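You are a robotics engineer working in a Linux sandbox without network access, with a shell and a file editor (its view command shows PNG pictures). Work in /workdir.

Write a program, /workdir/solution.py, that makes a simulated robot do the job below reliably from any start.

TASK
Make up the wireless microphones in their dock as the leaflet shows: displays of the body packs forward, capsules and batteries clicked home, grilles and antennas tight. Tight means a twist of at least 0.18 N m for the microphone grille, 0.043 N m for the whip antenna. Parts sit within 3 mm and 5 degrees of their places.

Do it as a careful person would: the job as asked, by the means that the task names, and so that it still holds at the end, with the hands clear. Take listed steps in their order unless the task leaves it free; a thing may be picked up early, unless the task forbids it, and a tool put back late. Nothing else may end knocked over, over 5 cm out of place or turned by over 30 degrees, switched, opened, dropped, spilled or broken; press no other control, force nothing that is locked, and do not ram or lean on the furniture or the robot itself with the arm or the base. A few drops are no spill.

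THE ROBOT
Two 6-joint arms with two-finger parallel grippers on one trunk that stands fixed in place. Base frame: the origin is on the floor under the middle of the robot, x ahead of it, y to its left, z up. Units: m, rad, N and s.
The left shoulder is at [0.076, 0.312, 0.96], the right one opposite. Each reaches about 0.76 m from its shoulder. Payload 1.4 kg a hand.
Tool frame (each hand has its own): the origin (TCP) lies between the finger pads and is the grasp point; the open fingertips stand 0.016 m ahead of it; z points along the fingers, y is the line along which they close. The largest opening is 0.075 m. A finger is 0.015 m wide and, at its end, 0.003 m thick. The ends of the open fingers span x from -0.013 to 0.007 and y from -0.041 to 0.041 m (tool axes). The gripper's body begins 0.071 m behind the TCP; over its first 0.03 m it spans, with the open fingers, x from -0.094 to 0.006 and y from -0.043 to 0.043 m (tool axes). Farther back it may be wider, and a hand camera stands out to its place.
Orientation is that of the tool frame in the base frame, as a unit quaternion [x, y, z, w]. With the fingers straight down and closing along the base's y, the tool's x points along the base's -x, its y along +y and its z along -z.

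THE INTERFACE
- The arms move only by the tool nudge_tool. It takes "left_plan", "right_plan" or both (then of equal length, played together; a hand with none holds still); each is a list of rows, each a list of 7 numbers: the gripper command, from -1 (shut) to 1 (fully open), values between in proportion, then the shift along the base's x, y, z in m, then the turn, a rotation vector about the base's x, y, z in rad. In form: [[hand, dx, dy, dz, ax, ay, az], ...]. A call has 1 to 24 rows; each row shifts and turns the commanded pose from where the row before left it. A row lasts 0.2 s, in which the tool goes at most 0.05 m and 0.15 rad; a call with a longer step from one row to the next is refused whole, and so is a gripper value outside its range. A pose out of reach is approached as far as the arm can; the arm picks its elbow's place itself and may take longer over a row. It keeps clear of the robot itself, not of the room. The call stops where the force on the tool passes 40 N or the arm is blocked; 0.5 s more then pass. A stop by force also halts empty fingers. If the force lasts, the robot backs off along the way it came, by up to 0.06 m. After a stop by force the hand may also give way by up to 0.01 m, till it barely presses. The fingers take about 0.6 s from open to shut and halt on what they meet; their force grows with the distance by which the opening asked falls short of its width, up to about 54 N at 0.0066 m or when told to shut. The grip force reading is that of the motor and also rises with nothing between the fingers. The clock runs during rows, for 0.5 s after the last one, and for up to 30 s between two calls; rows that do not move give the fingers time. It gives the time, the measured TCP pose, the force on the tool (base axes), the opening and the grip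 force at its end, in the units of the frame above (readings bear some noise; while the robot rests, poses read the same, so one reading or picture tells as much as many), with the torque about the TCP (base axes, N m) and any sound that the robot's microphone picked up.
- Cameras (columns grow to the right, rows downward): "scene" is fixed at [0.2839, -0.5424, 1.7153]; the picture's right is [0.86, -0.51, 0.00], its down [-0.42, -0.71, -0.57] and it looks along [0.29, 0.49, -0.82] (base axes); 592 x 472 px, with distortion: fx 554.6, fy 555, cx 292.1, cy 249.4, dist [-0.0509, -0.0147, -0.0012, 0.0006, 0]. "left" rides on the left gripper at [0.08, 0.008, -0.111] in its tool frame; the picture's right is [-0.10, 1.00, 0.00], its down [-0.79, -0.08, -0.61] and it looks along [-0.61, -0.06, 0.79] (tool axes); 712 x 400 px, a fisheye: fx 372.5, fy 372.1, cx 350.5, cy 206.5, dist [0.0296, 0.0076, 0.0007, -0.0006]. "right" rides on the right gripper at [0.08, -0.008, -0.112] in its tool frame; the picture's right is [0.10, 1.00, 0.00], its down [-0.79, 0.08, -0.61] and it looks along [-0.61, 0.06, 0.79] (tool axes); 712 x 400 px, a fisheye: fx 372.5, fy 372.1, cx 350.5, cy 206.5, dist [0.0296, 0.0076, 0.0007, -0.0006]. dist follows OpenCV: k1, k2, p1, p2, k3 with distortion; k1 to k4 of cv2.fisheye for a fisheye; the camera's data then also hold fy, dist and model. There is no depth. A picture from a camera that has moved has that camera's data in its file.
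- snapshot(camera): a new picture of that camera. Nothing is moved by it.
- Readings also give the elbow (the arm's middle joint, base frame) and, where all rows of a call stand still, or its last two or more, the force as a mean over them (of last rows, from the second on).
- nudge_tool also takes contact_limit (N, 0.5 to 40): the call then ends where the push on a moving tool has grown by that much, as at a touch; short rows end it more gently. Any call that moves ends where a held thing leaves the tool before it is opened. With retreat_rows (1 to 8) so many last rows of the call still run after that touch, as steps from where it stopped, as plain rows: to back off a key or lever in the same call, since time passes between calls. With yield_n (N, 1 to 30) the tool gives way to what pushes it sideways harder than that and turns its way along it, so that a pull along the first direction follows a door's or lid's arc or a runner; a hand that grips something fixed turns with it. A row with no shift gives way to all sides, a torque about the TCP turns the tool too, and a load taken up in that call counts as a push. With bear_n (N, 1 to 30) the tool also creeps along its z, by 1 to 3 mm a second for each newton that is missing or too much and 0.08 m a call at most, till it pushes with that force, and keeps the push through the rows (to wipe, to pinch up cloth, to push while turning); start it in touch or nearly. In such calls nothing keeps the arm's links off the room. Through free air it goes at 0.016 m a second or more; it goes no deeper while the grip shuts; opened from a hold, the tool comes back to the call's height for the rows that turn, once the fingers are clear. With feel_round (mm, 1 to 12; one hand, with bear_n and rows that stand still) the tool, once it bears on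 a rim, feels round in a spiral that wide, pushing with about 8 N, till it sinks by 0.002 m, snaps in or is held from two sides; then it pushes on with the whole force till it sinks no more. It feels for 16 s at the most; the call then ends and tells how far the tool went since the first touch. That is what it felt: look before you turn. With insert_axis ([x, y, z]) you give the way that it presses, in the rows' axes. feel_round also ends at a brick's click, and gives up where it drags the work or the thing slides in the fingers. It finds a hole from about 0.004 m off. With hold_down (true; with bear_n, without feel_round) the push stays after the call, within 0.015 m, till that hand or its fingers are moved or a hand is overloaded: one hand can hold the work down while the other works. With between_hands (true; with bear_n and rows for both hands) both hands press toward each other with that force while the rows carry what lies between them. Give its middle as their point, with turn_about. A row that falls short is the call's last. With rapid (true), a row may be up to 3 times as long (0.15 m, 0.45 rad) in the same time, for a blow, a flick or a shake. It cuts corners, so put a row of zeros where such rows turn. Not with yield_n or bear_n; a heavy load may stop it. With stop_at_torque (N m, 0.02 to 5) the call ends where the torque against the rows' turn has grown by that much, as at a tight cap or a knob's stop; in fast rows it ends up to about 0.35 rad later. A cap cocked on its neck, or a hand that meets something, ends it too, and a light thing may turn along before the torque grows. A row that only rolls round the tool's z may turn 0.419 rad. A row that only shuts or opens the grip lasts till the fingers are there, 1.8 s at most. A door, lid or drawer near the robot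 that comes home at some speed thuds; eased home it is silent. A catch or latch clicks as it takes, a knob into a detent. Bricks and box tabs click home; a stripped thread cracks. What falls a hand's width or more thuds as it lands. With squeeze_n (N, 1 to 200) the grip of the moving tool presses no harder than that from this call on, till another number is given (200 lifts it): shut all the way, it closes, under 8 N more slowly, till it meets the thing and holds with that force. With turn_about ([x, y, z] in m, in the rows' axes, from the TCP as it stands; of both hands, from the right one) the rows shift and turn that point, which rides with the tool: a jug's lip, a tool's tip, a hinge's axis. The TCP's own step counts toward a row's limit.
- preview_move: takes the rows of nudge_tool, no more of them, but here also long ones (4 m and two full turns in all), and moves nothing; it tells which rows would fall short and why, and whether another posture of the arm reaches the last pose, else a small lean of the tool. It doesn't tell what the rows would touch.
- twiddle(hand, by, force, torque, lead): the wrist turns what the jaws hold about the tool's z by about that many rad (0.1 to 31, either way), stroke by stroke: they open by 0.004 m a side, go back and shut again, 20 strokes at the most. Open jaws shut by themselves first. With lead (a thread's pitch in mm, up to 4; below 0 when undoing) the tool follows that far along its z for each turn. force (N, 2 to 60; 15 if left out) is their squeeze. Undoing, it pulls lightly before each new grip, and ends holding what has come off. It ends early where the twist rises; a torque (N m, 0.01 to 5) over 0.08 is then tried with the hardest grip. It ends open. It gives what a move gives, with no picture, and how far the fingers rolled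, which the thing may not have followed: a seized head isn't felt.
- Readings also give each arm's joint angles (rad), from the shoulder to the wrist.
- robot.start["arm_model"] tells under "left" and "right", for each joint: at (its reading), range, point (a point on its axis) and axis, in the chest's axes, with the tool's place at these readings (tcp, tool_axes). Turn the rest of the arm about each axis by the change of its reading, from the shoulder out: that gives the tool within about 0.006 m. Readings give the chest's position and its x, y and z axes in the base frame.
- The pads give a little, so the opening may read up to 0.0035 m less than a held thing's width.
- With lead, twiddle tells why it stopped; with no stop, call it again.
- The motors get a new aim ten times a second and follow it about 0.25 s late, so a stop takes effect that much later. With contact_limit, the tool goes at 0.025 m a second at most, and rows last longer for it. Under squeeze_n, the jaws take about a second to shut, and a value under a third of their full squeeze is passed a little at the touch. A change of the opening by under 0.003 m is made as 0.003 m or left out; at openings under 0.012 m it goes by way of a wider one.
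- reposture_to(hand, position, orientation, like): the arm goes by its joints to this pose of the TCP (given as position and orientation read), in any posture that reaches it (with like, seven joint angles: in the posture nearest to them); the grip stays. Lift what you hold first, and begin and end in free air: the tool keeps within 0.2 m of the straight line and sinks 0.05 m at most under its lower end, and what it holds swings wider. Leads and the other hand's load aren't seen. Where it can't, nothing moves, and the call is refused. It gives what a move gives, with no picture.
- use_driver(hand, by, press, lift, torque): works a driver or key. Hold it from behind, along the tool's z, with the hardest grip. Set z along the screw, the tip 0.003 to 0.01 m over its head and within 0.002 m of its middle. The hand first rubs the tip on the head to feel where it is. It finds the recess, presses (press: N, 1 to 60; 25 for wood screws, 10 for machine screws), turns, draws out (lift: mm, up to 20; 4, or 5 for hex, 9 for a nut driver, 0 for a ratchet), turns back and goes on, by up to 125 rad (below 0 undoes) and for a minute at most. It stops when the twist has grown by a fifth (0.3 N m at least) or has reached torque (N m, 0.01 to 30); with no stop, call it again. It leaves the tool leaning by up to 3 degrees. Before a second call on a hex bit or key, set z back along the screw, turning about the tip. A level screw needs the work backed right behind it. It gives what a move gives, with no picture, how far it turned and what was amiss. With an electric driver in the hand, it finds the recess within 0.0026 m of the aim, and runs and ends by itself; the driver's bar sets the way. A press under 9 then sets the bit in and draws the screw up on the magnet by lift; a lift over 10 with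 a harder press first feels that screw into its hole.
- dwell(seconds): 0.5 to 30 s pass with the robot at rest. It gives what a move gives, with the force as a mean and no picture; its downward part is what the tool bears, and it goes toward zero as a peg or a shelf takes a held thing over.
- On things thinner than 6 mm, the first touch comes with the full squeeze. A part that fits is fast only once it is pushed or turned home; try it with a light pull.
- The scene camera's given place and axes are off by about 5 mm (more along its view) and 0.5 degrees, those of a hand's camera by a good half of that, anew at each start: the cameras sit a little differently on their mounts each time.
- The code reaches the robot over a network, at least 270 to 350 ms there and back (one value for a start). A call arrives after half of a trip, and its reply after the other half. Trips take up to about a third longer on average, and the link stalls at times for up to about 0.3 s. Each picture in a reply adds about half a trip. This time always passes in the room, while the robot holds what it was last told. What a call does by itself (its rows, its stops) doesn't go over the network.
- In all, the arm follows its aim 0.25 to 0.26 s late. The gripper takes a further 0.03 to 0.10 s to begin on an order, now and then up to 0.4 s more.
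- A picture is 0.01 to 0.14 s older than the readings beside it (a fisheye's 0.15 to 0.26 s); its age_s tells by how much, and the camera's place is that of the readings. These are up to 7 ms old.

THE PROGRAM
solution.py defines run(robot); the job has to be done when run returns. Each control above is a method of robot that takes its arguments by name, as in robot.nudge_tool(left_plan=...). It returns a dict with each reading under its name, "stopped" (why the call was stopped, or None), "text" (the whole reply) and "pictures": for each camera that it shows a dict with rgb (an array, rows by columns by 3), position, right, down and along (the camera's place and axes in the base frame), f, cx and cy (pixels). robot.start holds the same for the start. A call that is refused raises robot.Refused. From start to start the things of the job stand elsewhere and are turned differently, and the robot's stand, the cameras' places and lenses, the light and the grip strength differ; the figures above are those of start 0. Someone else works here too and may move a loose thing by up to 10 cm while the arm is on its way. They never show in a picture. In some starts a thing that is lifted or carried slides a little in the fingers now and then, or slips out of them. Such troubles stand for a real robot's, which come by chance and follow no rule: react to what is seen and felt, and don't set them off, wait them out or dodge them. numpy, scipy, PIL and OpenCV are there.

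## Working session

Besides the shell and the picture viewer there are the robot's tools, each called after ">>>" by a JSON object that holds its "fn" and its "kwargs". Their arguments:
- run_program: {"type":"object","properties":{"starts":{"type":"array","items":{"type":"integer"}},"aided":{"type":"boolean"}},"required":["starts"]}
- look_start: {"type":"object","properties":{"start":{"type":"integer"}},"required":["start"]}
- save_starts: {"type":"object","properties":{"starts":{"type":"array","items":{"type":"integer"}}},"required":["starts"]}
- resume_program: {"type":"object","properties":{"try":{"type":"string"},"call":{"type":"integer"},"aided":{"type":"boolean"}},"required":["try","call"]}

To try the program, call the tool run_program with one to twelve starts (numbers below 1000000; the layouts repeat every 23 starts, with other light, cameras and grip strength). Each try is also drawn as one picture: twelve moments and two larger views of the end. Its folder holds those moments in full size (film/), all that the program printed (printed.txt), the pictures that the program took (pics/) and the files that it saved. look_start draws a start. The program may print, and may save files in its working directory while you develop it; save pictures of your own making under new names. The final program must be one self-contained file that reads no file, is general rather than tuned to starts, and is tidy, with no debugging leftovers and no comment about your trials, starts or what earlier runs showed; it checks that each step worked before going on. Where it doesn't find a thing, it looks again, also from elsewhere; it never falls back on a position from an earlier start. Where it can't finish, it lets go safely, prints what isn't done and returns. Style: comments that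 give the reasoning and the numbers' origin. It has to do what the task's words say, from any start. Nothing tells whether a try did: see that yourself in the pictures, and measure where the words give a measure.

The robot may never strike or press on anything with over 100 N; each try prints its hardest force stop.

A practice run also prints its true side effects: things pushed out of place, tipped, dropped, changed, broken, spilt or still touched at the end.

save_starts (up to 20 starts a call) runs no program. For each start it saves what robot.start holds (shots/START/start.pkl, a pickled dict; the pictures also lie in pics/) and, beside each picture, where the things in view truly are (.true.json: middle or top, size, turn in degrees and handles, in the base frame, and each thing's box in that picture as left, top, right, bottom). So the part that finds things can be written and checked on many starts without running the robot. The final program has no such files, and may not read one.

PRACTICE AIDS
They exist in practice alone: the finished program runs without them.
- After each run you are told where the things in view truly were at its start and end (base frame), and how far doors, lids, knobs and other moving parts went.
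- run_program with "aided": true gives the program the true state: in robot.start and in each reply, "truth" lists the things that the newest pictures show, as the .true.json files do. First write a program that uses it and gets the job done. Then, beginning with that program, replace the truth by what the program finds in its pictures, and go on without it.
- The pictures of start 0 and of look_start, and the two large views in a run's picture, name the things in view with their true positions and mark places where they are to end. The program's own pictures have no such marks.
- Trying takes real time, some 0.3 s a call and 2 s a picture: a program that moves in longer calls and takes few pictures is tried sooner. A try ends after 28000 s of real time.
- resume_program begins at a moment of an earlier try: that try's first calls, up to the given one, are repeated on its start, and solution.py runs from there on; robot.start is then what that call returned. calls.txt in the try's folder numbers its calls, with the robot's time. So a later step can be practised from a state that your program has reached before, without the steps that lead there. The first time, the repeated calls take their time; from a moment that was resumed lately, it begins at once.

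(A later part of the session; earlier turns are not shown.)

```bash
cd /workdir && ls && ls runs && wc -l src/*.py && df -h . | tail -1
```

```text
__pycache__
dev
pics
runs
shots
solution.py
src
start0
view
002_start1
004_start0
005_start15
006_start15
007_start0
007_start17
008_start17
009_start17
010_start17
011_start17
012_start17
017_start17
018_start17
019_start17
020_start17
021_start17
028_start17
029_start17
030_start17
031_start17
032_start17
033_start17
034_start17
035_start17
037_start17
038_start17
039_start23
039_start24
039_start25
039_start26
039_start27
039_start28
039_start29
039_start30
039_start31
039_start32
039_start33
039_start34
041_start50
041_start52
041_start58
041_start59
041_start60
041_start61
041_start62
041_start64
041_start65
041_start66
041_start67
041_start68
044_start0
045_start0
045_start17
048_start20
049_start20
050_start102
050_start107
050_start112
050_start94
050_start95
050_start96
051_start112
051_start94
051_start96
052_start94
052_start96
053_start94
054_start115
054_start116
054_start117
054_start118
054_start119
054_start121
054_start123
054_start124
054_start125
054_start126
054_start128
054_start135
055_start123
056_start138
056_start146
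056_start147
056_start148
056_start153
056_start154
056_start155
056_start156
056_start157
056_start158
056_start159
056_start160
   164 src/a_geometry.py
   226 src/b_shapes.py
   327 src/c_vision.py
   211 src/c_vision2.py
   328 src/d_arm.py
   400 src/e_sight.py
   193 src/e_world.py
   201 src/f_plan.py
   440 src/g_skills.py
   286 src/h_fitting.py
   237 src/h_making_way.py
   220 src/i_job.py
  3233 total
/dev/vda        252G  7.5G   74G  10% /
```

```bash
cd /workdir && cat src/i_job.py
```

```text
# ----------------------------------------------------------------------------
# The job
# ----------------------------------------------------------------------------
TURN = 2 * np.pi
THREAD = 3 * TURN
# The squeezes for running a part down and for tightening it, and the twist that has to be read: what the task
# asks for, and as much again as such a reading is unsure.
SCREWS = {GRILLE: (10, FULL_SQUEEZE, 0.18 + 0.08), ANTENNA: (6, 30, 0.043 + 0.04)}
ATTEMPTS = 8
PATIENCE = 9000  # seconds after which no new attempt is begun; the job takes about a third of that


class Job(Mover):
    def __init__(self, robot):
        super().__init__(World(robot))
        world = self.world
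        self.dock = Seat(world, 'the', DOCK, None)
        channels = ('CH1', 'CH2', 'CH3', 'CH4')
        # The seats in the leaflet's order. Their places are measured from parts that sit home.
        handles = [Seat(world, name, HANDLE, self.dock, (*xy, 10)) for name, xy in zip(channels, SOCKETS)]
        packs = [Seat(world, name, shape, self.dock, (x, y + 0.5, 10))
                 for name, shape, (x, y) in zip(channels[2:], (BLACK_PACK, BEIGE_PACK), POCKETS)]

        def pair(shapes, below, at):
            return [Seat(world, seat.name[:3], shape, seat, at) for shape, seat in zip(shapes, below)]

        self.seats = ([self.dock] + handles + pair(RINGS, handles, (0, 0, 135))
                      + pair([CAPSULE] * 2, handles, (0, 0, 155.5)) + pair([GRILLE] * 2, handles, (0, 0, 147))
                      + packs + pair([ANTENNA] * 2, packs, (22, 0, 82.5)) + pair([BATTERY] * 2, packs, (-9, 0, 33.6)))
        self.missing = set()  # what a whole search has not found

    def loose(self, seat):
        return [thing for thing in self.world.all(seat.shape) if thing.seat is None]

    def outlook(self, seats):
        """The cost of the hardest of these seats if they are filled in turn, with no loose part in the way."""
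        world, worst = self.world, 0
        spare = [t for t in world.things if t.seat is None and t.shape in FITS]
        with world.supposing(dict.fromkeys(spare)):
            for seat in seats:
                thing = next((t for t in spare if t.shape is seat.shape and t.seat is None), None)
                if thing and seat.below.part and not seat.part and worst < NO:
                    worst = max(worst, next((cost for goal in seat.stations(thing) if (cost := goal.check().cost.min()) < NO), NO))
                    thing.seat, thing.parent = seat, seat.base
                    thing.move_to(seat.at(0))
                    world.things.append(thing)
        return worst

    def bring_within_reach(self, seat):
        """Slide the dock a little if this seat is out of the hands' reach. It is drawn by an empty pocket, so
        before a pack goes in, all later seats are thought of too."""
        later = self.seats[self.seats.index(seat):]
        for seats in ([later] if seat.shape in (BLACK_PACK, BEIGE_PACK) else []) + [[seat]]:
            if self.outlook(seats) < NO:
                return
            self.clear_hands(put_down=True)
            if self.drag(self.dock.part, partial(self.outlook, seats), DOCK_PULLS):
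                break
        if self.outlook([seat]) == NO:
            raise NoWay('no hand reaches its place')

    def take_up(self, seat):
        """Get a loose part into a hand that can seat it. Gives that arm and the part's spin on the seat."""
        for _ in range(6):
            loose = sorted(self.loose(seat), key=lambda t: np.linalg.norm(t.middle - seat.at(0)[:3, 3]))
            if not loose:
                raise Trouble('it is nowhere to be seen')
            self.bring_within_reach(seat)
            if taken := self.fetch(loose, seat):
                return taken
            if not self.make_way(loose, seat):
                break
        raise NoWay('no grasp brings it to its place')

    def mount(self, seat):
        """Bring a loose part to its seat and leave it there. A capsule is clicked home while still held."""
        arm, spin = self.take_up(seat)
        arm.heard, thing, height = '', arm.load, seat.fit.landing
        try:
            self.insert(arm, seat, spin)
        except Trouble:
            # A part that is stuck in its seat, or has slipped into it, is best left there and looked at.
            aside, above, _ = seat.miss(thing)
            if arm.load and aside < 7 * MM and above < max(seat.fit.entry + (0.015 if self.slipped(arm) else -0.008), seat.fit.release):
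                self.relax(arm)
                self.leave_in(arm, seat, spin, height)
            raise
        if seat.shape is CAPSULE:
            seat.clicked = self.clicked(arm) or self.press(arm, self.tool_for(arm, seat.at(height) @ spin), thing.local[:3, 3])
            height = 0
        elif seat.shape is ANTENNA:
            self.park(arm.partner)
            spins = spin @ rot_z(-np.arange(5, 31, 5) * DEG)
            arm.follow(arm.joints(self.tool_for(arm, seat.at(height - MM) @ spins)), speed=0.6, free=False)
            spin = spins[-1]
        self.leave_in(arm, seat, spin, height)

    def screw(self, seat):
        """Run a part down its thread lightly, then turn it hard till the twist that it needs has been read three times.

        Its pocket holds a pack, but a handle spins freely in its socket. Leant on at the grille, it binds there
        with ten times the force. The hand leans along the dock and bears down, so that this neither tips nor slides.
        """
        light, firm, wanted = SCREWS[seat.shape]
        along = self.dock.part.T[:3, 0] * (seat.shape is GRILLE)
        strokes = Strokes(self, seat.part, along)
        while seat.turned + 2 * (strokes.high - strokes.low) < 0.85 * THREAD:
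            strokes.stroke(light, gauged=False)
        friction = np.clip(np.mean([strokes.stroke(light) for _ in range(2)]), 0.04, 0.1)
        tight, start = 0, seat.turned
        while tight < 3 and seat.turned < start + 2.5 * TURN:
            newtons = 7 if seat.turned < 1.25 * THREAD else 9
            force = newtons * (along - 1.15 * UP) if along.any() else None
            tight += np.sum(strokes.stroke(firm, force=force) - friction > wanted) * (seat.turned > THREAD)
        strokes.leave()
        seat.take_to_be(0, 1)
        seat.base.jolt(2.5)
        self.confirm(strokes.arm, seat.part)
        if tight < 3:
            raise Trouble('the %s did not come tight' % seat.name)

    def complete(self, seat):
        if seat is self.dock:
            if not self.world.all(DOCK):
                raise Trouble('it is nowhere to be seen')
            self.world.all(DOCK)[0].seat = seat
            return
        if seat.below.part is None and seat.below is not self.dock:
            self.complete(seat.below)
        self.clear_up(seat.base.root)
        self.clear_up(seat.base)
        if seat.part is None:
            seat.clicked, seat.turned = False, 0.0
            self.mount(seat)
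        if seat.shape in PRESSES:
            seat.clicked = seat.clicked or self.press_with_fingertips(seat)
            if not seat.clicked:
                raise Trouble('the %s did not click' % seat.name)
        elif seat.shape in SCREWS:
            self.screw(seat)
        elif not seat.sits():
            # No click or twist vouches for this part, and one view may mislead.
            self.inspect(seat.part)
            if not seat.sits():
                seat.part.seat = None
                raise Trouble('the %s does not sit in its place' % seat.name)
        print('   result', np.array(seat.miss(seat.part)) / [MM, MM, DEG], vs_truth(self.world, seat.part))  # DEV

    def clear_hands(self, put_down=False):
        """After trouble: let go of what is only gripped, lift what is held, and bring both arms home."""
        world = self.world
        for turn, arm in product(range(4), world.arms):
            try:
                if arm.grip == -1 and not arm.load:
                    arm.open_to(arm.width + RELEASE_GAP + 1.5 * MM)
                if turn < 1 + bool(arm.load):
                    continue
                if arm.load and (put_down or not arm.parked):
                    self.check_load(arm)
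                    if world.room(arm, arm.q[None], arm.width, loaded=True)[0] < 3 * MM:
                        T = arm.T
                        self.creep(arm, lambda height, T=T: shift(0, 0, height) @ T, 0.04, 3)
                    if put_down:
                        self.set_aside(arm)
                self.park(arm)
            except Trouble as trouble:
                print(trouble)

    def attend_to(self, seat):
        """Make a few attempts at a seat. What has gone astray might stand in the way, so it is sought first."""
        world = self.world
        for arm in world.arms:
            arm.reserve = 0
        attempts = ATTEMPTS
        while attempts > 0 and world.arms[0].time < PATIENCE:
            print('== %s  t=%.0f' % (seat.name, self.world.robot.t))  # DEV
            try:
                if set(world.lost) - self.missing or not (seat.part or self.loose(seat)):
                    self.take_stock()
                    self.missing = set(world.lost)
                self.complete(seat)
                seat.done = True
                checkpoint(self.world.robot, self)  # DEV
                return
            except Trouble as trouble:
                print('%s: %s' % (seat.name, trouble))
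                attempts -= 3 if isinstance(trouble, NoWay) else 1
                self.clear_hands(put_down=attempts % 3 == 0)  # now and then a new grasp is tried
                world.look()
        self.clear_hands(put_down=True)

    def ready_for(self, seat):
        """Nothing goes over a part that isn't in place yet."""
        earlier = self.seats[:self.seats.index(seat)]
        return all(other.done for other in earlier if other is seat.below or (seat.shape is GRILLE and other.below is seat.below))

    def review(self):
        """Look once more at each part that shows. What is gone from its place has to be done again."""
        for seat in self.seats[1:]:
            try:
                if seat.done and seat.part and seat.shape in (GRILLE, ANTENNA, BATTERY):
                    self.inspect(seat.part)
            except Trouble as trouble:
                print(trouble)
            seat.done = seat.done and seat.part is not None

    def work(self):
        for _ in range(2):
            for seat in self.seats:
                if not seat.done and self.ready_for(seat):
                    self.attend_to(seat)
            self.review()
            if all(seat.done for seat in self.seats):
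                break
        self.clear_hands(put_down=True)
        for seat in self.seats:
            if not seat.done:
                print('not done:', seat.name)
```

```bash
cd /workdir; cat src/g_skills.py
```

```text
# ----------------------------------------------------------------------------
# Seats: where each part belongs, and how it goes in
# ----------------------------------------------------------------------------
class Fit:
    """Heights are in mm above a part's final place: it first meets its seat at `entry`, is safe to let go
    below `release`, and is lowered to `landing` if it can be. `aim` is how exactly it has to be lined up,
    and `play` how far it can shift (mm) and lean (degrees) once it sits."""

    def __init__(self, entry, release, landing, squeeze, aim, play, **station):
        self.entry, self.release, self.landing, self.aim = entry * MM, release * MM, landing * MM, aim * MM
        self.squeeze, self.play, self.station = squeeze, spread_of(*play), {'gap': RELEASE_GAP, **station}
        self.stops = np.linspace(self.landing, max(self.release - 3 * MM, self.landing), 4)
        self.deep = entry - landing > 10


RING_FIT, PACK_FIT = Fit(20, 11, 0, 15, 0.5, (0.3, 0.3)), Fit(36, 24, 0, 50, 0.5, (0.6, 0.7))
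FITS = {
    HANDLE: Fit(36, 20, 0, 40, 0.8, (0.4, 0.4)), RED_RING: RING_FIT, BLUE_RING: RING_FIT,
    CAPSULE: Fit(8, 4.5, 1.5, 35, 0.5, (0.3, 0.3), pushing=True),
    GRILLE: Fit(36, 6, 3, 30, 0.5, (0.3, 0.3)),
    BLACK_PACK: PACK_FIT, BEIGE_PACK: PACK_FIT,
    # On its short stud the antenna stands safely only once its thread has caught, so it is turned at once.
    ANTENNA: Fit(6, 3.9, 1.8, 15, 0.4, (0.15, 0.3), swing=3),
    # The antenna stands 6 mm from the battery's side, so the fingers can only start the battery in its slot.
    BATTERY: Fit(47.5, 38.5, 35.5, 30, 0.5, (0.3, 0.4), gap=5 * MM),
}


class Seat:
    def __init__(self, world, place_name, shape, below, at=(0, 0, 0)):
        self.world, self.shape, self.below, self.home = world, shape, below, shift(np.multiply(at, MM))
        self.name, self.fit, self.done = '%s %s' % (place_name, shape.name), FITS.get(shape), False
        self.clicked, self.turned = False, 0.0

    @property
    def part(self):
        return next((thing for thing in self.world.things if thing.seat is self), None)

    @property
    def base(self):
        if self.below.part is None:
            raise Trouble('the %s is not there' % self.below.shape.name)
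        return self.below.part

    def at(self, height):
        """The pose of a part so high above its place."""
        return self.base.T @ self.home @ shift(0, 0, height)

    def miss(self, thing):
        """How far a part's foot is off the seat's axis, how high it is above its place, and how much it leans."""
        local = inverse(self.at(0)) @ thing.T
        return np.hypot(*local[:2, 3]), local[2, 3], angle_between(local[:3, 2], UP)

    def holds(self, thing):
        """Whether a part is in far enough to be let go. That it has gone down a deep seat says more than pictures of a strained hand do."""
        aside, height, _ = self.miss(thing)
        return aside < (7 if self.fit.deep else 2.5) * MM and height < self.fit.release

    def take_to_be(self, height, doubt):
        """The part has been moved to about this height above its place; pictures will tell the last `doubt` millimetres."""
        self.part.origin = shift(0, 0, height - self.miss(self.part)[1]) @ self.part.origin
        self.part.loosen(spread_of((0, 0, doubt), 0))

    def sits(self):
        aside, height, lean = self.miss(self.part)
        return np.hypot(aside, max(height, 0)) < 3 * MM and lean < 5 * DEG

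    def stations(self, thing, grasps=None):
        """Where the part is best let go, and else the highest place from which it slides home by itself."""
        fit = self.fit
        for height in np.unique(fit.stops[[0, -1]]):
            yield Station(self.world, thing, self.at(height), fit.entry - height + 0.02, grasps=grasps, **fit.station)


# ----------------------------------------------------------------------------
# Carrying things
# ----------------------------------------------------------------------------
IN_HAND = spread_of((1.2, 0.4, 1.2), (0.6, 1.5, 0.6))  # the jaws fix y; a part can slide and rock between them
SLIDE_IN_HAND = spread_of((4, 0, 4), (0, 8, 0))
WIGGLES = np.array([(0, 0), (0, -2), (0, 2), (2, 0), (-2, 0)]) * MM
FULL_SQUEEZE = 200
WEIGHTS = {HANDLE: 1.8, BLACK_PACK: 0.8, BEIGE_PACK: 0.8}  # newtons, from the arm's sag; the rest weigh about 0.3
CLEAR_GRAIN = 1.4 * MM  # with larger pixels, a small part's pose is too unsure to plan on


class Hands:
    def __init__(self, world):
        self.world, self.seen = world, {}

    def travel(self, arm, q):
        """Go to a posture by a clear way."""
        route = self.world.route(arm, q)
        if route is None:
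            raise Trouble('no clear way for the %s arm' % arm.side)
        arm.follow(route)

    def park(self, arm):
        if not arm.parked:
            self.travel(arm, arm.home)

    def go_and_view(self, arm, points, cost, busy=()):
        """Bring an arm's camera to where it sees the points. Gives whether it got there."""
        for q in islice(self.world.viewpoints(arm, np.array(points), cost, busy), 3):
            route = self.world.route(arm, q)
            if route:
                try:
                    arm.follow(route)
                    return True
                except Trouble as trouble:
                    print(trouble)
        return False

    def look_down_at(self, point, turn=0, away=0.22):
        """Bring a free hand's camera over a point, from a side chosen by chance. Gives that arm, or None."""
        arms = sorted(self.world.arms, key=lambda arm: np.linalg.norm(BASE[arm.side] - point))
        side = self.world.rng.uniform(0, 2 * np.pi)
        for arm in (arm for arm in arms[::(-1) ** turn] if not arm.load):
            self.park(arm.partner)
            if self.go_and_view(arm, [point], lambda azimuth, elevation, distance: (
                    10 * np.abs(distance - away) + 2 * np.abs(elevation - 55 * DEG) - 0.5 * np.cos(azimuth - side))):
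                return arm
        return None

    def tour(self, till_found, scatter=0.0):
        """Look over the table from each arm's overviews, or from postures scattered round them."""
        world = self.world
        side = np.mean([thing.middle[1] for thing in world.lost] or [0])
        for arm in world.arms[::1 if side >= 0 else -1]:
            self.park(arm.partner)
            for q in OVERVIEWS * MIRROR[arm.side] + scatter * world.rng.uniform(-1, 1, OVERVIEWS.shape):
                if till_found and not world.lost:
                    return
                clear = joint_room(q) > 0.05 and world.room(arm, q[None], arm.width, loaded=True)[0] > 0.025
                if route := clear and world.route(arm, q):
                    arm.follow(route)
                    world.look(arm)

    def look_from_afar(self):
        for arm in self.world.arms:
            self.park(arm)
        self.world.look()

    def take_stock(self):
        """Look with the scene camera, then with the hands' from ever other places, till nothing is missing."""
        world, first = self.world, not self.world.things
        if first:
            world.look()  # the leaflet stands higher than the hands do at first
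        self.look_from_afar()
        self.tour(till_found=not first)
        for thing in world.lost:
            thing.fell = True
        for _ in range(8):
            spot = world.blind_spot() if world.lost and world.things else None
            if spot is not None and (arm := self.look_down_at(spot + 0.01 * UP)):
                world.look(arm)
        self.tour(till_found=True, scatter=0.3)

    def call_witness(self, arm, points, top, bottom):
        """A camera judges distance poorly, so the free hand's looks on from the side while the tool works between
        the poses `top` and `bottom` and backs off. Gives the arms that look."""
        busy = arm.joints(np.array([T @ shift(0, 0, -back) for T in (top, bottom) for back in (0, BACK_OFF)]))
        sight = points[0] - arm.camera.T[:3, 3]
        heading = np.arctan2(sight[1], sight[0])
        came = self.go_and_view(arm.partner, points, lambda azimuth, elevation, distance: (
            10 * distance + 3 * np.cos(azimuth - heading) ** 2 + 2 * np.abs(elevation - 20 * DEG)), busy)
        return [arm.partner, arm] if came else [arm]

    def sees(self, arm, thing):
        """Whether a new picture shows a thing. One in a hand or a seat is followed if it has slid there."""
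        self.seen = self.world.look(arm)
        length, share = self.seen.get(thing, (0, 0))
        # Most edges still fit a thing that has slid along itself. In the other hand it shows too small for fine doubts.
        least, enough = {arm: (8, 0.85), arm.partner: (40, 0.5)}.get(thing.parent, (8, 0.65))
        if not thing.loose and length > least and share < enough:
            share = self.world.retrace(arm, thing, share)
        return length > 8 and share > 0.45

    def inspect(self, thing):
        """Look at a thing from close by, from up to three sides. One that none of them shows counts as lost."""
        for turn in range(3):
            arm = thing in self.world.things and self.look_down_at(thing.middle, turn, 0.19 + thing.shape.radius)
            if arm and self.sees(arm, thing):
                return
        self.lose(thing)
        raise Trouble('the %s is gone from its place' % thing.name)

    def clear_up(self, thing, grain=CLEAR_GRAIN):
        """Inspect a thing whose pose is in doubt, or a loose one known only from coarser pictures. Gives whether it was."""
        if not (thing.grain > grain if thing.loose else thing.grain == np.inf):
            return False
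        if thing.shape is DOCK and thing.grain == np.inf:
            self.look_from_afar()  # the fingers mostly hide some of it, and a part would fit as well farther along
        for _ in range(3):
            self.inspect(thing)
            if thing.grain < np.inf or not thing.loose:
                break
        else:
            if any(seen.root is thing and length > 30 and share < 0.5 for seen, (length, share) in self.seen.items()):
                self.lose(thing)
                raise Trouble('the %s is gone from its place' % thing.name)
        thing.grain = min(thing.grain, grain)
        return True

    def expect(self, arm, thing):
        """Look at a thing that the hand is making for; someone may have moved it, or what it sits on."""
        was = thing.T
        missed = not self.sees(arm, thing) and (thing.loose or thing.root.grain == np.inf)
        if missed or np.linalg.norm(gap(thing.T, was) / spread_of(25, 25)) > 1:
            thing.root.grain = np.inf
            raise Trouble('the %s is not where it was thought to be' % thing.name)

    def lose(self, thing):
        """A part has fallen, with all that is on it. The dock can only have been moved, and keeps its parts."""
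        if thing.shape is DOCK:
            return self.world.forget(thing)
        for rider in [t for t in self.world.things if t is thing or t.rides_on(thing)]:
            rider.hang_on(None, RESTING)
            rider.seat, rider.fell = None, True
            self.world.forget(rider)

    def confirm(self, arm, thing):
        if not self.sees(arm, thing):
            self.inspect(thing)

    def slipped(self, arm):
        return arm.width < arm.load_width - 5 * MM

    def check_load(self, arm):
        """Make sure that the thing is still in the hand, and see how it lies there now."""
        thing = arm.load
        if self.slipped(arm):
            self.unload(arm)
            self.lose(thing)
            raise Trouble('the %s slipped out of the %s hand' % (thing.name, arm.side))
        thing.shake(1.5)
        self.sees(arm, thing)

    def approach(self, arm, thing, grasp, width, spare):
        """Bring the open jaws round a thing, looking again on the way in."""
        world, opening = self.world, min(width + spare, WIDEST)
        if abs(arm.width - opening) > 2 * MM:
            arm.open_to(opening)
        self.travel(arm, arm.joints(thing.T @ grasp @ shift(0, 0, -BACK_OFF)))
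        for back, within in ((0.022, 2 * MM), (0, 1 * MM)):
            self.expect(arm, thing)
            T = thing.T @ grasp @ shift(0, 0, -back)
            path = arm.line(T)
            if joint_room(path).min() < 0.02 or world.room(arm, path, opening, low=True).min() < -1.5 * MM:
                raise Trouble('the %s lies otherwise than planned for' % thing.name)
            arm.go(T, 0.5, within)
        if np.linalg.norm((arm.T - T)[:3, 3]) > 4 * MM:
            print('   miss', gap(arm.T, T) * 1e3, arm.force, tr(world, thing))  # DEV
            raise Trouble('the fingers did not get round the %s' % thing.name)

    def grip(self, arm, thing, width, squeeze, excess=3 * MM):
        arm.shut(squeeze)
        if not -5 * MM < arm.width - width < excess:
            arm.open_to(max(width, arm.width) + RELEASE_GAP)
            raise Trouble('the jaws did not close on the %s' % thing.name)

    def pick(self, arm, thing, start, g):
        """Take a thing from its station in grasp number g, and lift it. Gives how far it slid in the fingers."""
        grasp, width = start.grasps.T[g], start.grasps.width[g]
        as_it_lies = inverse(start.T) @ start.pose_for(self.world.arms.index(arm), g) @ grasp
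        self.park(arm.partner)
        self.approach(arm, thing, as_it_lies, width, start.gap)
        self.grip(arm, thing, width, FITS[thing.shape].squeeze, start.gap if start.skewed else 3 * MM)
        # Closing centres the part and, unless it jams by its corners, turns it square to the pads; the rest stays as it lay.
        miss = gap(inverse(arm.T) @ thing.T @ as_it_lies, np.eye(4)) * [1, 0, 1, 0, 1, 0]
        grasp = as_it_lies if arm.width > width + 3 * MM else grasp
        below, T = None if thing.loose else thing.parent, arm.T
        thing.rest_on(arm, small_move(miss) @ inverse(grasp), IN_HAND, np.zeros(3))
        thing.seat, thing.slide, arm.load, arm.load_width = None, SLIDE_IN_HAND, thing, arm.width
        arm.lag.carry(WEIGHTS.get(thing.shape, 0.3))
        if below and not self.creep(arm, lambda height: shift(0, 0, height) @ T, start.lift, 4):
            arm.follow([arm.joints(T)], free=False)
            thing.hang_on(below, IN_HAND)
            self.let_go(arm, start.gap)
            raise Trouble('the %s is stuck' % thing.name)
        arm.go(shift(0, 0, start.lift) @ T)
        self.check_load(arm)
        return np.linalg.norm((thing.local @ grasp)[:3, 3] - miss[:3])

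    def creep(self, arm, tool, goal, most):
        """Slide the held thing up or down its seat to a height; `tool` gives the tool's pose for each height.

        At full reach one newton bends the arm by a centimetre and tilts the hand, which would jam the part. So the
        steps are short, and what they fall short by is made up for by a straight push, of `most` newtons at most.
        A part that sticks is eased to each side in turn. Gives whether it got there.
        """
        def height():
            return place(arm.T, foot)[2] - place(tool(0), foot)[2]

        foot = arm.load.local[:3, 3]
        way, force, stalls = np.sign(goal - height()), 0.0, 0
        for _ in range(25):
            was, wiggle = height(), shift(arm.load.T[:3, :2] @ WIGGLES[stalls])
            step = way * min(8 * MM, abs(goal - was) + 1.5 * MM)
            T = wiggle @ tool(was + step)
            arm.follow([arm.joints(T)], speed=0.25, free=False, push=(force * UP, place(T, foot)))
            left, stalled = way * (goal - height()), way * (height() - was) < 1.5 * MM
            print('   creep %.1f' % force, 'to go %.1f' % (left * 1e3), gap(arm.T, tool(height())) * 1e3, tr(self.world, arm.load))  # DEV
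            stalls += stalled and way * force > most / 2
            if left < 1.5 * MM or stalls == len(WIGGLES) or (stalled and (left < 4 * MM or not most)):
                break
            force = np.clip(force + 0.7 * (was + step - height()) / arm.give_at(place(T, foot))[2, 2], -most, most)
        return left < 4 * MM

    def tool_for(self, arm, T):
        """The tool pose that gives the held thing the pose T."""
        return T @ inverse(arm.load.local)

    def held_grasp(self, arm):
        return Grasps([(inverse(arm.load.local), arm.load_width + MM, 0.0)])

    def carry_to(self, arm, T):
        """Bring the held thing to a pose in the air; if it has slid on the way, allow for that."""
        self.travel(arm, arm.joints(self.tool_for(arm, T)))
        self.check_load(arm)

    def unload(self, arm):
        print('   weight', arm.load and arm.load.name, arm.lag.estimate.x[arm.lag.weight])  # DEV
        arm.load = None
        arm.lag.carry(0)

    def back_off(self, arm):
        self.withdraw(arm, arm.T @ shift(0, 0, -BACK_OFF))

    def withdraw(self, arm, T):
        """Go straight toward a pose, as far as the arm reaches."""
        path = arm.line(T, arm.T)
        reachable = np.cumprod(joint_room(path) > 0).sum()
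        arm.follow(path[:max(reachable, 1)], speed=0.5)

    def let_go(self, arm, spare):
        self.unload(arm)
        arm.open_to(arm.load_width + spare + 1.5 * MM)
        self.back_off(arm)
        arm.allow_for_strain()

    def relax(self, arm):
        """Stop pushing, and stay."""
        arm.follow([arm.q], free=False)
        arm.allow_for_strain()

    def lower(self, arm, tool):
        """Lower the tool to a pose, unless the held thing meets the table before."""
        self.creep(arm, lambda height: shift(0, 0, height) @ tool, -MM, 0)
        self.relax(arm)

    def leave_on_table(self, arm, T):
        thing = arm.load
        thing.rest_on(None, shift(*(thing.T - T)[:2, 3], 0) @ T, RESTING)
        thing.shake(2)
        thing.fell = True
        self.let_go(arm, APPROACH_GAP / 2)
        self.confirm(arm, thing)

    def put_down(self, arm, T, drop):
        """Set the held thing on the table; where the fingers would touch first, let it go `drop` above."""
        self.carry_to(arm, shift(0, 0, 0.03) @ T)
        self.lower(arm, self.tool_for(arm, shift(0, 0, drop) @ T))
        if (shape := arm.load.shape) in TIPPING and T[2, 2] < -0.3:
            T = resting(shape, lying(shape.size[0] / 2 / MM), arm.load.middle, np.arctan2(T[1, 2], T[0, 2]))
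        self.leave_on_table(arm, T)

    def put_back(self, arm, T):
        """Set a thing that has just been lifted from the pose T straight down again."""
        above = place(arm.load.T, arm.load.shape.skin)[:, 2].min() - TABLE_Z
        self.lower(arm, shift(0, 0, -max(above, 0)) @ arm.T)
        self.leave_on_table(arm, T)

    def set_aside(self, arm, wanted=()):
        """Put the held thing down in one of the wanted poses or, if it lies in the hand unfit for that, wherever it can go."""
        world, thing = self.world, arm.load
        a, grasp = world.arms.index(arm), self.held_grasp(arm)
        tries = [(wanted, drop) for drop in (0, 2, 5)]
        for poses, drop in tries + [(world.places(thing), drop) for drop in (0, 3, 8)]:
            stops = [Station(world, thing, shift(0, 0, drop * MM) @ T, grasps=grasp, toll=toll_for(thing, T)) for T in poses]
            for stop in sorted(stops, key=lambda stop: stop.best()[a, 0]):
                if stop.best()[a, 0] < NO and stop.check().best()[a, 0] < NO:
                    return self.put_down(arm, shift(0, 0, -drop * MM) @ stop.pose_for(a, 0), drop * MM)
        self.lay_down(arm)
        raise Trouble('the %s lay askew in the hand' % thing.name)

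    def lay_down(self, arm):
        """Bring the held thing as low over the table as it goes, let it settle as it likes, and count it as lost."""
        world, thing = self.world, arm.load
        spots = np.unique(place(np.array(world.places(thing) or [thing.T]), [thing.shape.centre])[:, 0, :2].round(2), axis=0)
        outward = np.arctan2(*(spots - BASE[arm.side][:2]).T[::-1])
        tools = (shift(*spots.T, TABLE_Z) @ leaning(outward, np.arange(-20, 61, 10)[:, None] * DEG)).reshape(-1, 4, 4)
        lowest = place(tools, np.vstack([place(thing.local, thing.shape.skin), *FINGER_SKINS]))[..., 2].min(1)
        tools = shift(0, 0, TABLE_Z + 3 * MM - lowest) @ tools
        q = arm.joints(tools)
        cost = strain(q) + 200 * place(tools @ thing.local, [thing.shape.centre])[:, 0, 2]
        cost[world.room(arm, q, arm.width + APPROACH_GAP, low=True) < MM] = NO
        if cost.min() < NO:
            self.travel(arm, arm.joints(shift(0, 0, 0.03) @ tools[cost.argmin()]))
            self.lower(arm, tools[cost.argmin()])
            self.lose(thing)
            self.let_go(arm, APPROACH_GAP)

    def plan(self, thing, seat):
        """Legs that bring a thing to its seat. Between close neighbours the jaws open less."""
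        stops = [Station(self.world, thing, T, toll=toll_for(thing, T)) for T in self.world.places(thing)]
        lift = 0.03 if thing.loose else FITS[thing.shape].entry + 0.01
        starts = [Station(self.world, thing, thing.T, lift, opening) for opening in (APPROACH_GAP, RELEASE_GAP)]
        return next((legs for goal in seat.stations(thing) for start in starts if (legs := plan_legs(start, goal, stops))), None)

    def spin_for(self, arm, seat):
        """The best turn about the seat's axis with which the held thing can go in, or None."""
        a = self.world.arms.index(arm)
        return next((inverse(goal.T) @ goal.pose_for(a, 0) for goal in seat.stations(arm.load, self.held_grasp(arm))
                     if goal.check().best()[a, 0] < NO), None)

    def fetch(self, things, seat):
        """Get one of the things into a hand that can seat it. Gives that arm and the part's spin on the seat, or None."""
        arms, stop = self.world.arms, []
        for step in range(14):
            self.clear_up(seat.base.root)
            arm = next((arm for arm in arms if arm.load), None)
            if arm:
                if arm.load in things and not stop and (spin := self.spin_for(arm, seat)) is not None:
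                    return arm, spin
                self.set_aside(arm, stop)
                continue
            thing, legs = next(((t, legs) for t in things for legs in [self.plan(t, seat)] if legs), (things[0], None))
            if self.clear_up(thing, CLEAR_GRAIN if legs else CLEAR_GRAIN / 2):
                continue
            if not legs:
                return None
            a, g, start, end = legs[0]
            print('  legs', [(arms[l[0]].side, int(np.rint(TILTS[l[1] % len(TILTS)] / DEG)), int(l[1] // len(TILTS)), round(float(l[2].best()[l[0], l[1]]), 1), round(float(l[3].best()[l[0], l[1]]), 1)) for l in legs])  # DEV
            on_table = thing.parent is None
            if self.pick(arms[a], thing, start, g) > 12 * MM and on_table and step < 6:
                self.put_back(arms[a], start.T)  # held by its very end, it would soon drop
            things, stop = [thing], [end.T] * (len(legs) > 1)
        raise Trouble('the %s took too many grasps' % seat.shape.name)
```

```bash
cd /workdir && ls runs/056_start157 | head -30; grep -n "CH1 capsule" runs/056_start157/dbg.txt | head -40; cat runs/056_start157/printed.txt | head -50
```

```text
calls.txt
ck1044.pkl
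ck1162.pkl
ck1230.pkl
ck133.pkl
ck1396.pkl
ck1557.pkl
ck1633.pkl
ck170.pkl
ck1722.pkl
ck210.pkl
ck38.pkl
ck82.pkl
ck845.pkl
dbg.txt
film
film.png
log.pkl
ov
pics
printed.txt
solution.py
124:== CH1 capsule  t=315
254:CH1 capsule: the left arm was stopped: stopped in row 3 (left hand): the arm was blocked (hand on something outside); the commanded pose is now the measured one
256:== CH1 capsule  t=575
286:CH1 capsule: the left arm was stopped: stopped in row 4 (left hand): the arm was blocked (hand on something outside); the commanded pose is now the measured one
288:== CH1 capsule  t=650
293:CH1 capsule: the dock is gone from its place
295:== CH1 capsule  t=670
334:CH1 capsule: the left arm was stopped: stopped in row 4 (left hand): the arm was blocked (hand on something outside); the commanded pose is now the measured one
336:== CH1 capsule  t=778
369:CH1 capsule: the left arm was stopped: stopped in row 3 (left hand): the arm was blocked (hand on something outside); the commanded pose is now the measured one
371:== CH1 capsule  t=859
404:CH1 capsule: the left arm was stopped: stopped in row 4 (left hand): the arm was blocked (hand on something outside); the commanded pose is now the measured one
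406:== CH1 capsule  t=935
437:CH1 capsule: the left arm was stopped: stopped in row 4 (left hand): the arm was blocked (hand on something outside); the commanded pose is now the measured one
439:== CH1 capsule  t=1022
469:CH1 capsule: the left arm was stopped: stopped in row 4 (left hand): the arm was blocked (hand on something outside); the commanded pose is now the measured one
828:== CH1 capsule  t=2889
856:CH1 capsule: the left arm was stopped: stopped in row 4 (left hand): the arm was blocked (hand on something outside); the commanded pose is now the measured one
858:== CH1 capsule  t=2971
888:CH1 capsule: the left arm was stopped: stopped in row 3 (left hand): the arm was blocked (hand on something outside); the commanded pose is now the measured one
890:== CH1 capsule  t=3042
916:CH1 capsule: the left arm was stopped: stopped in row 4 (left hand): the arm was blocked (hand on something outside); the commanded pose is now the measured one
918:== CH1 capsule  t=3109
948:CH1 capsule: the left arm was stopped: stopped in row 3 (left hand): the arm was blocked (hand on something outside); the commanded pose is now the measured one
950:== CH1 capsule  t=3178
977:CH1 capsule: the left arm was stopped: stopped in row 3 (left hand): the arm was blocked (hand on something outside); the commanded pose is now the measured one
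979:== CH1 capsule  t=3245
1006:CH1 capsule: the left arm was stopped: stopped in row 3 (left hand): the arm was blocked (hand on something outside); the commanded pose is now the measured one
1008:== CH1 capsule  t=3309
1036:CH1 capsule: the left arm was stopped: stopped in row 3 (left hand): the arm was blocked (hand on something outside); the commanded pose is now the measured one
1038:== CH1 capsule  t=3374
1066:CH1 capsule: the left arm was stopped: stopped in row 3 (left hand): the arm was blocked (hand on something outside); the commanded pose is now the measured one
1073:not done: CH1 capsule
t=3498 calls=2127 looks=338 undone=['CH1 capsule', 'CH1 grille']
```

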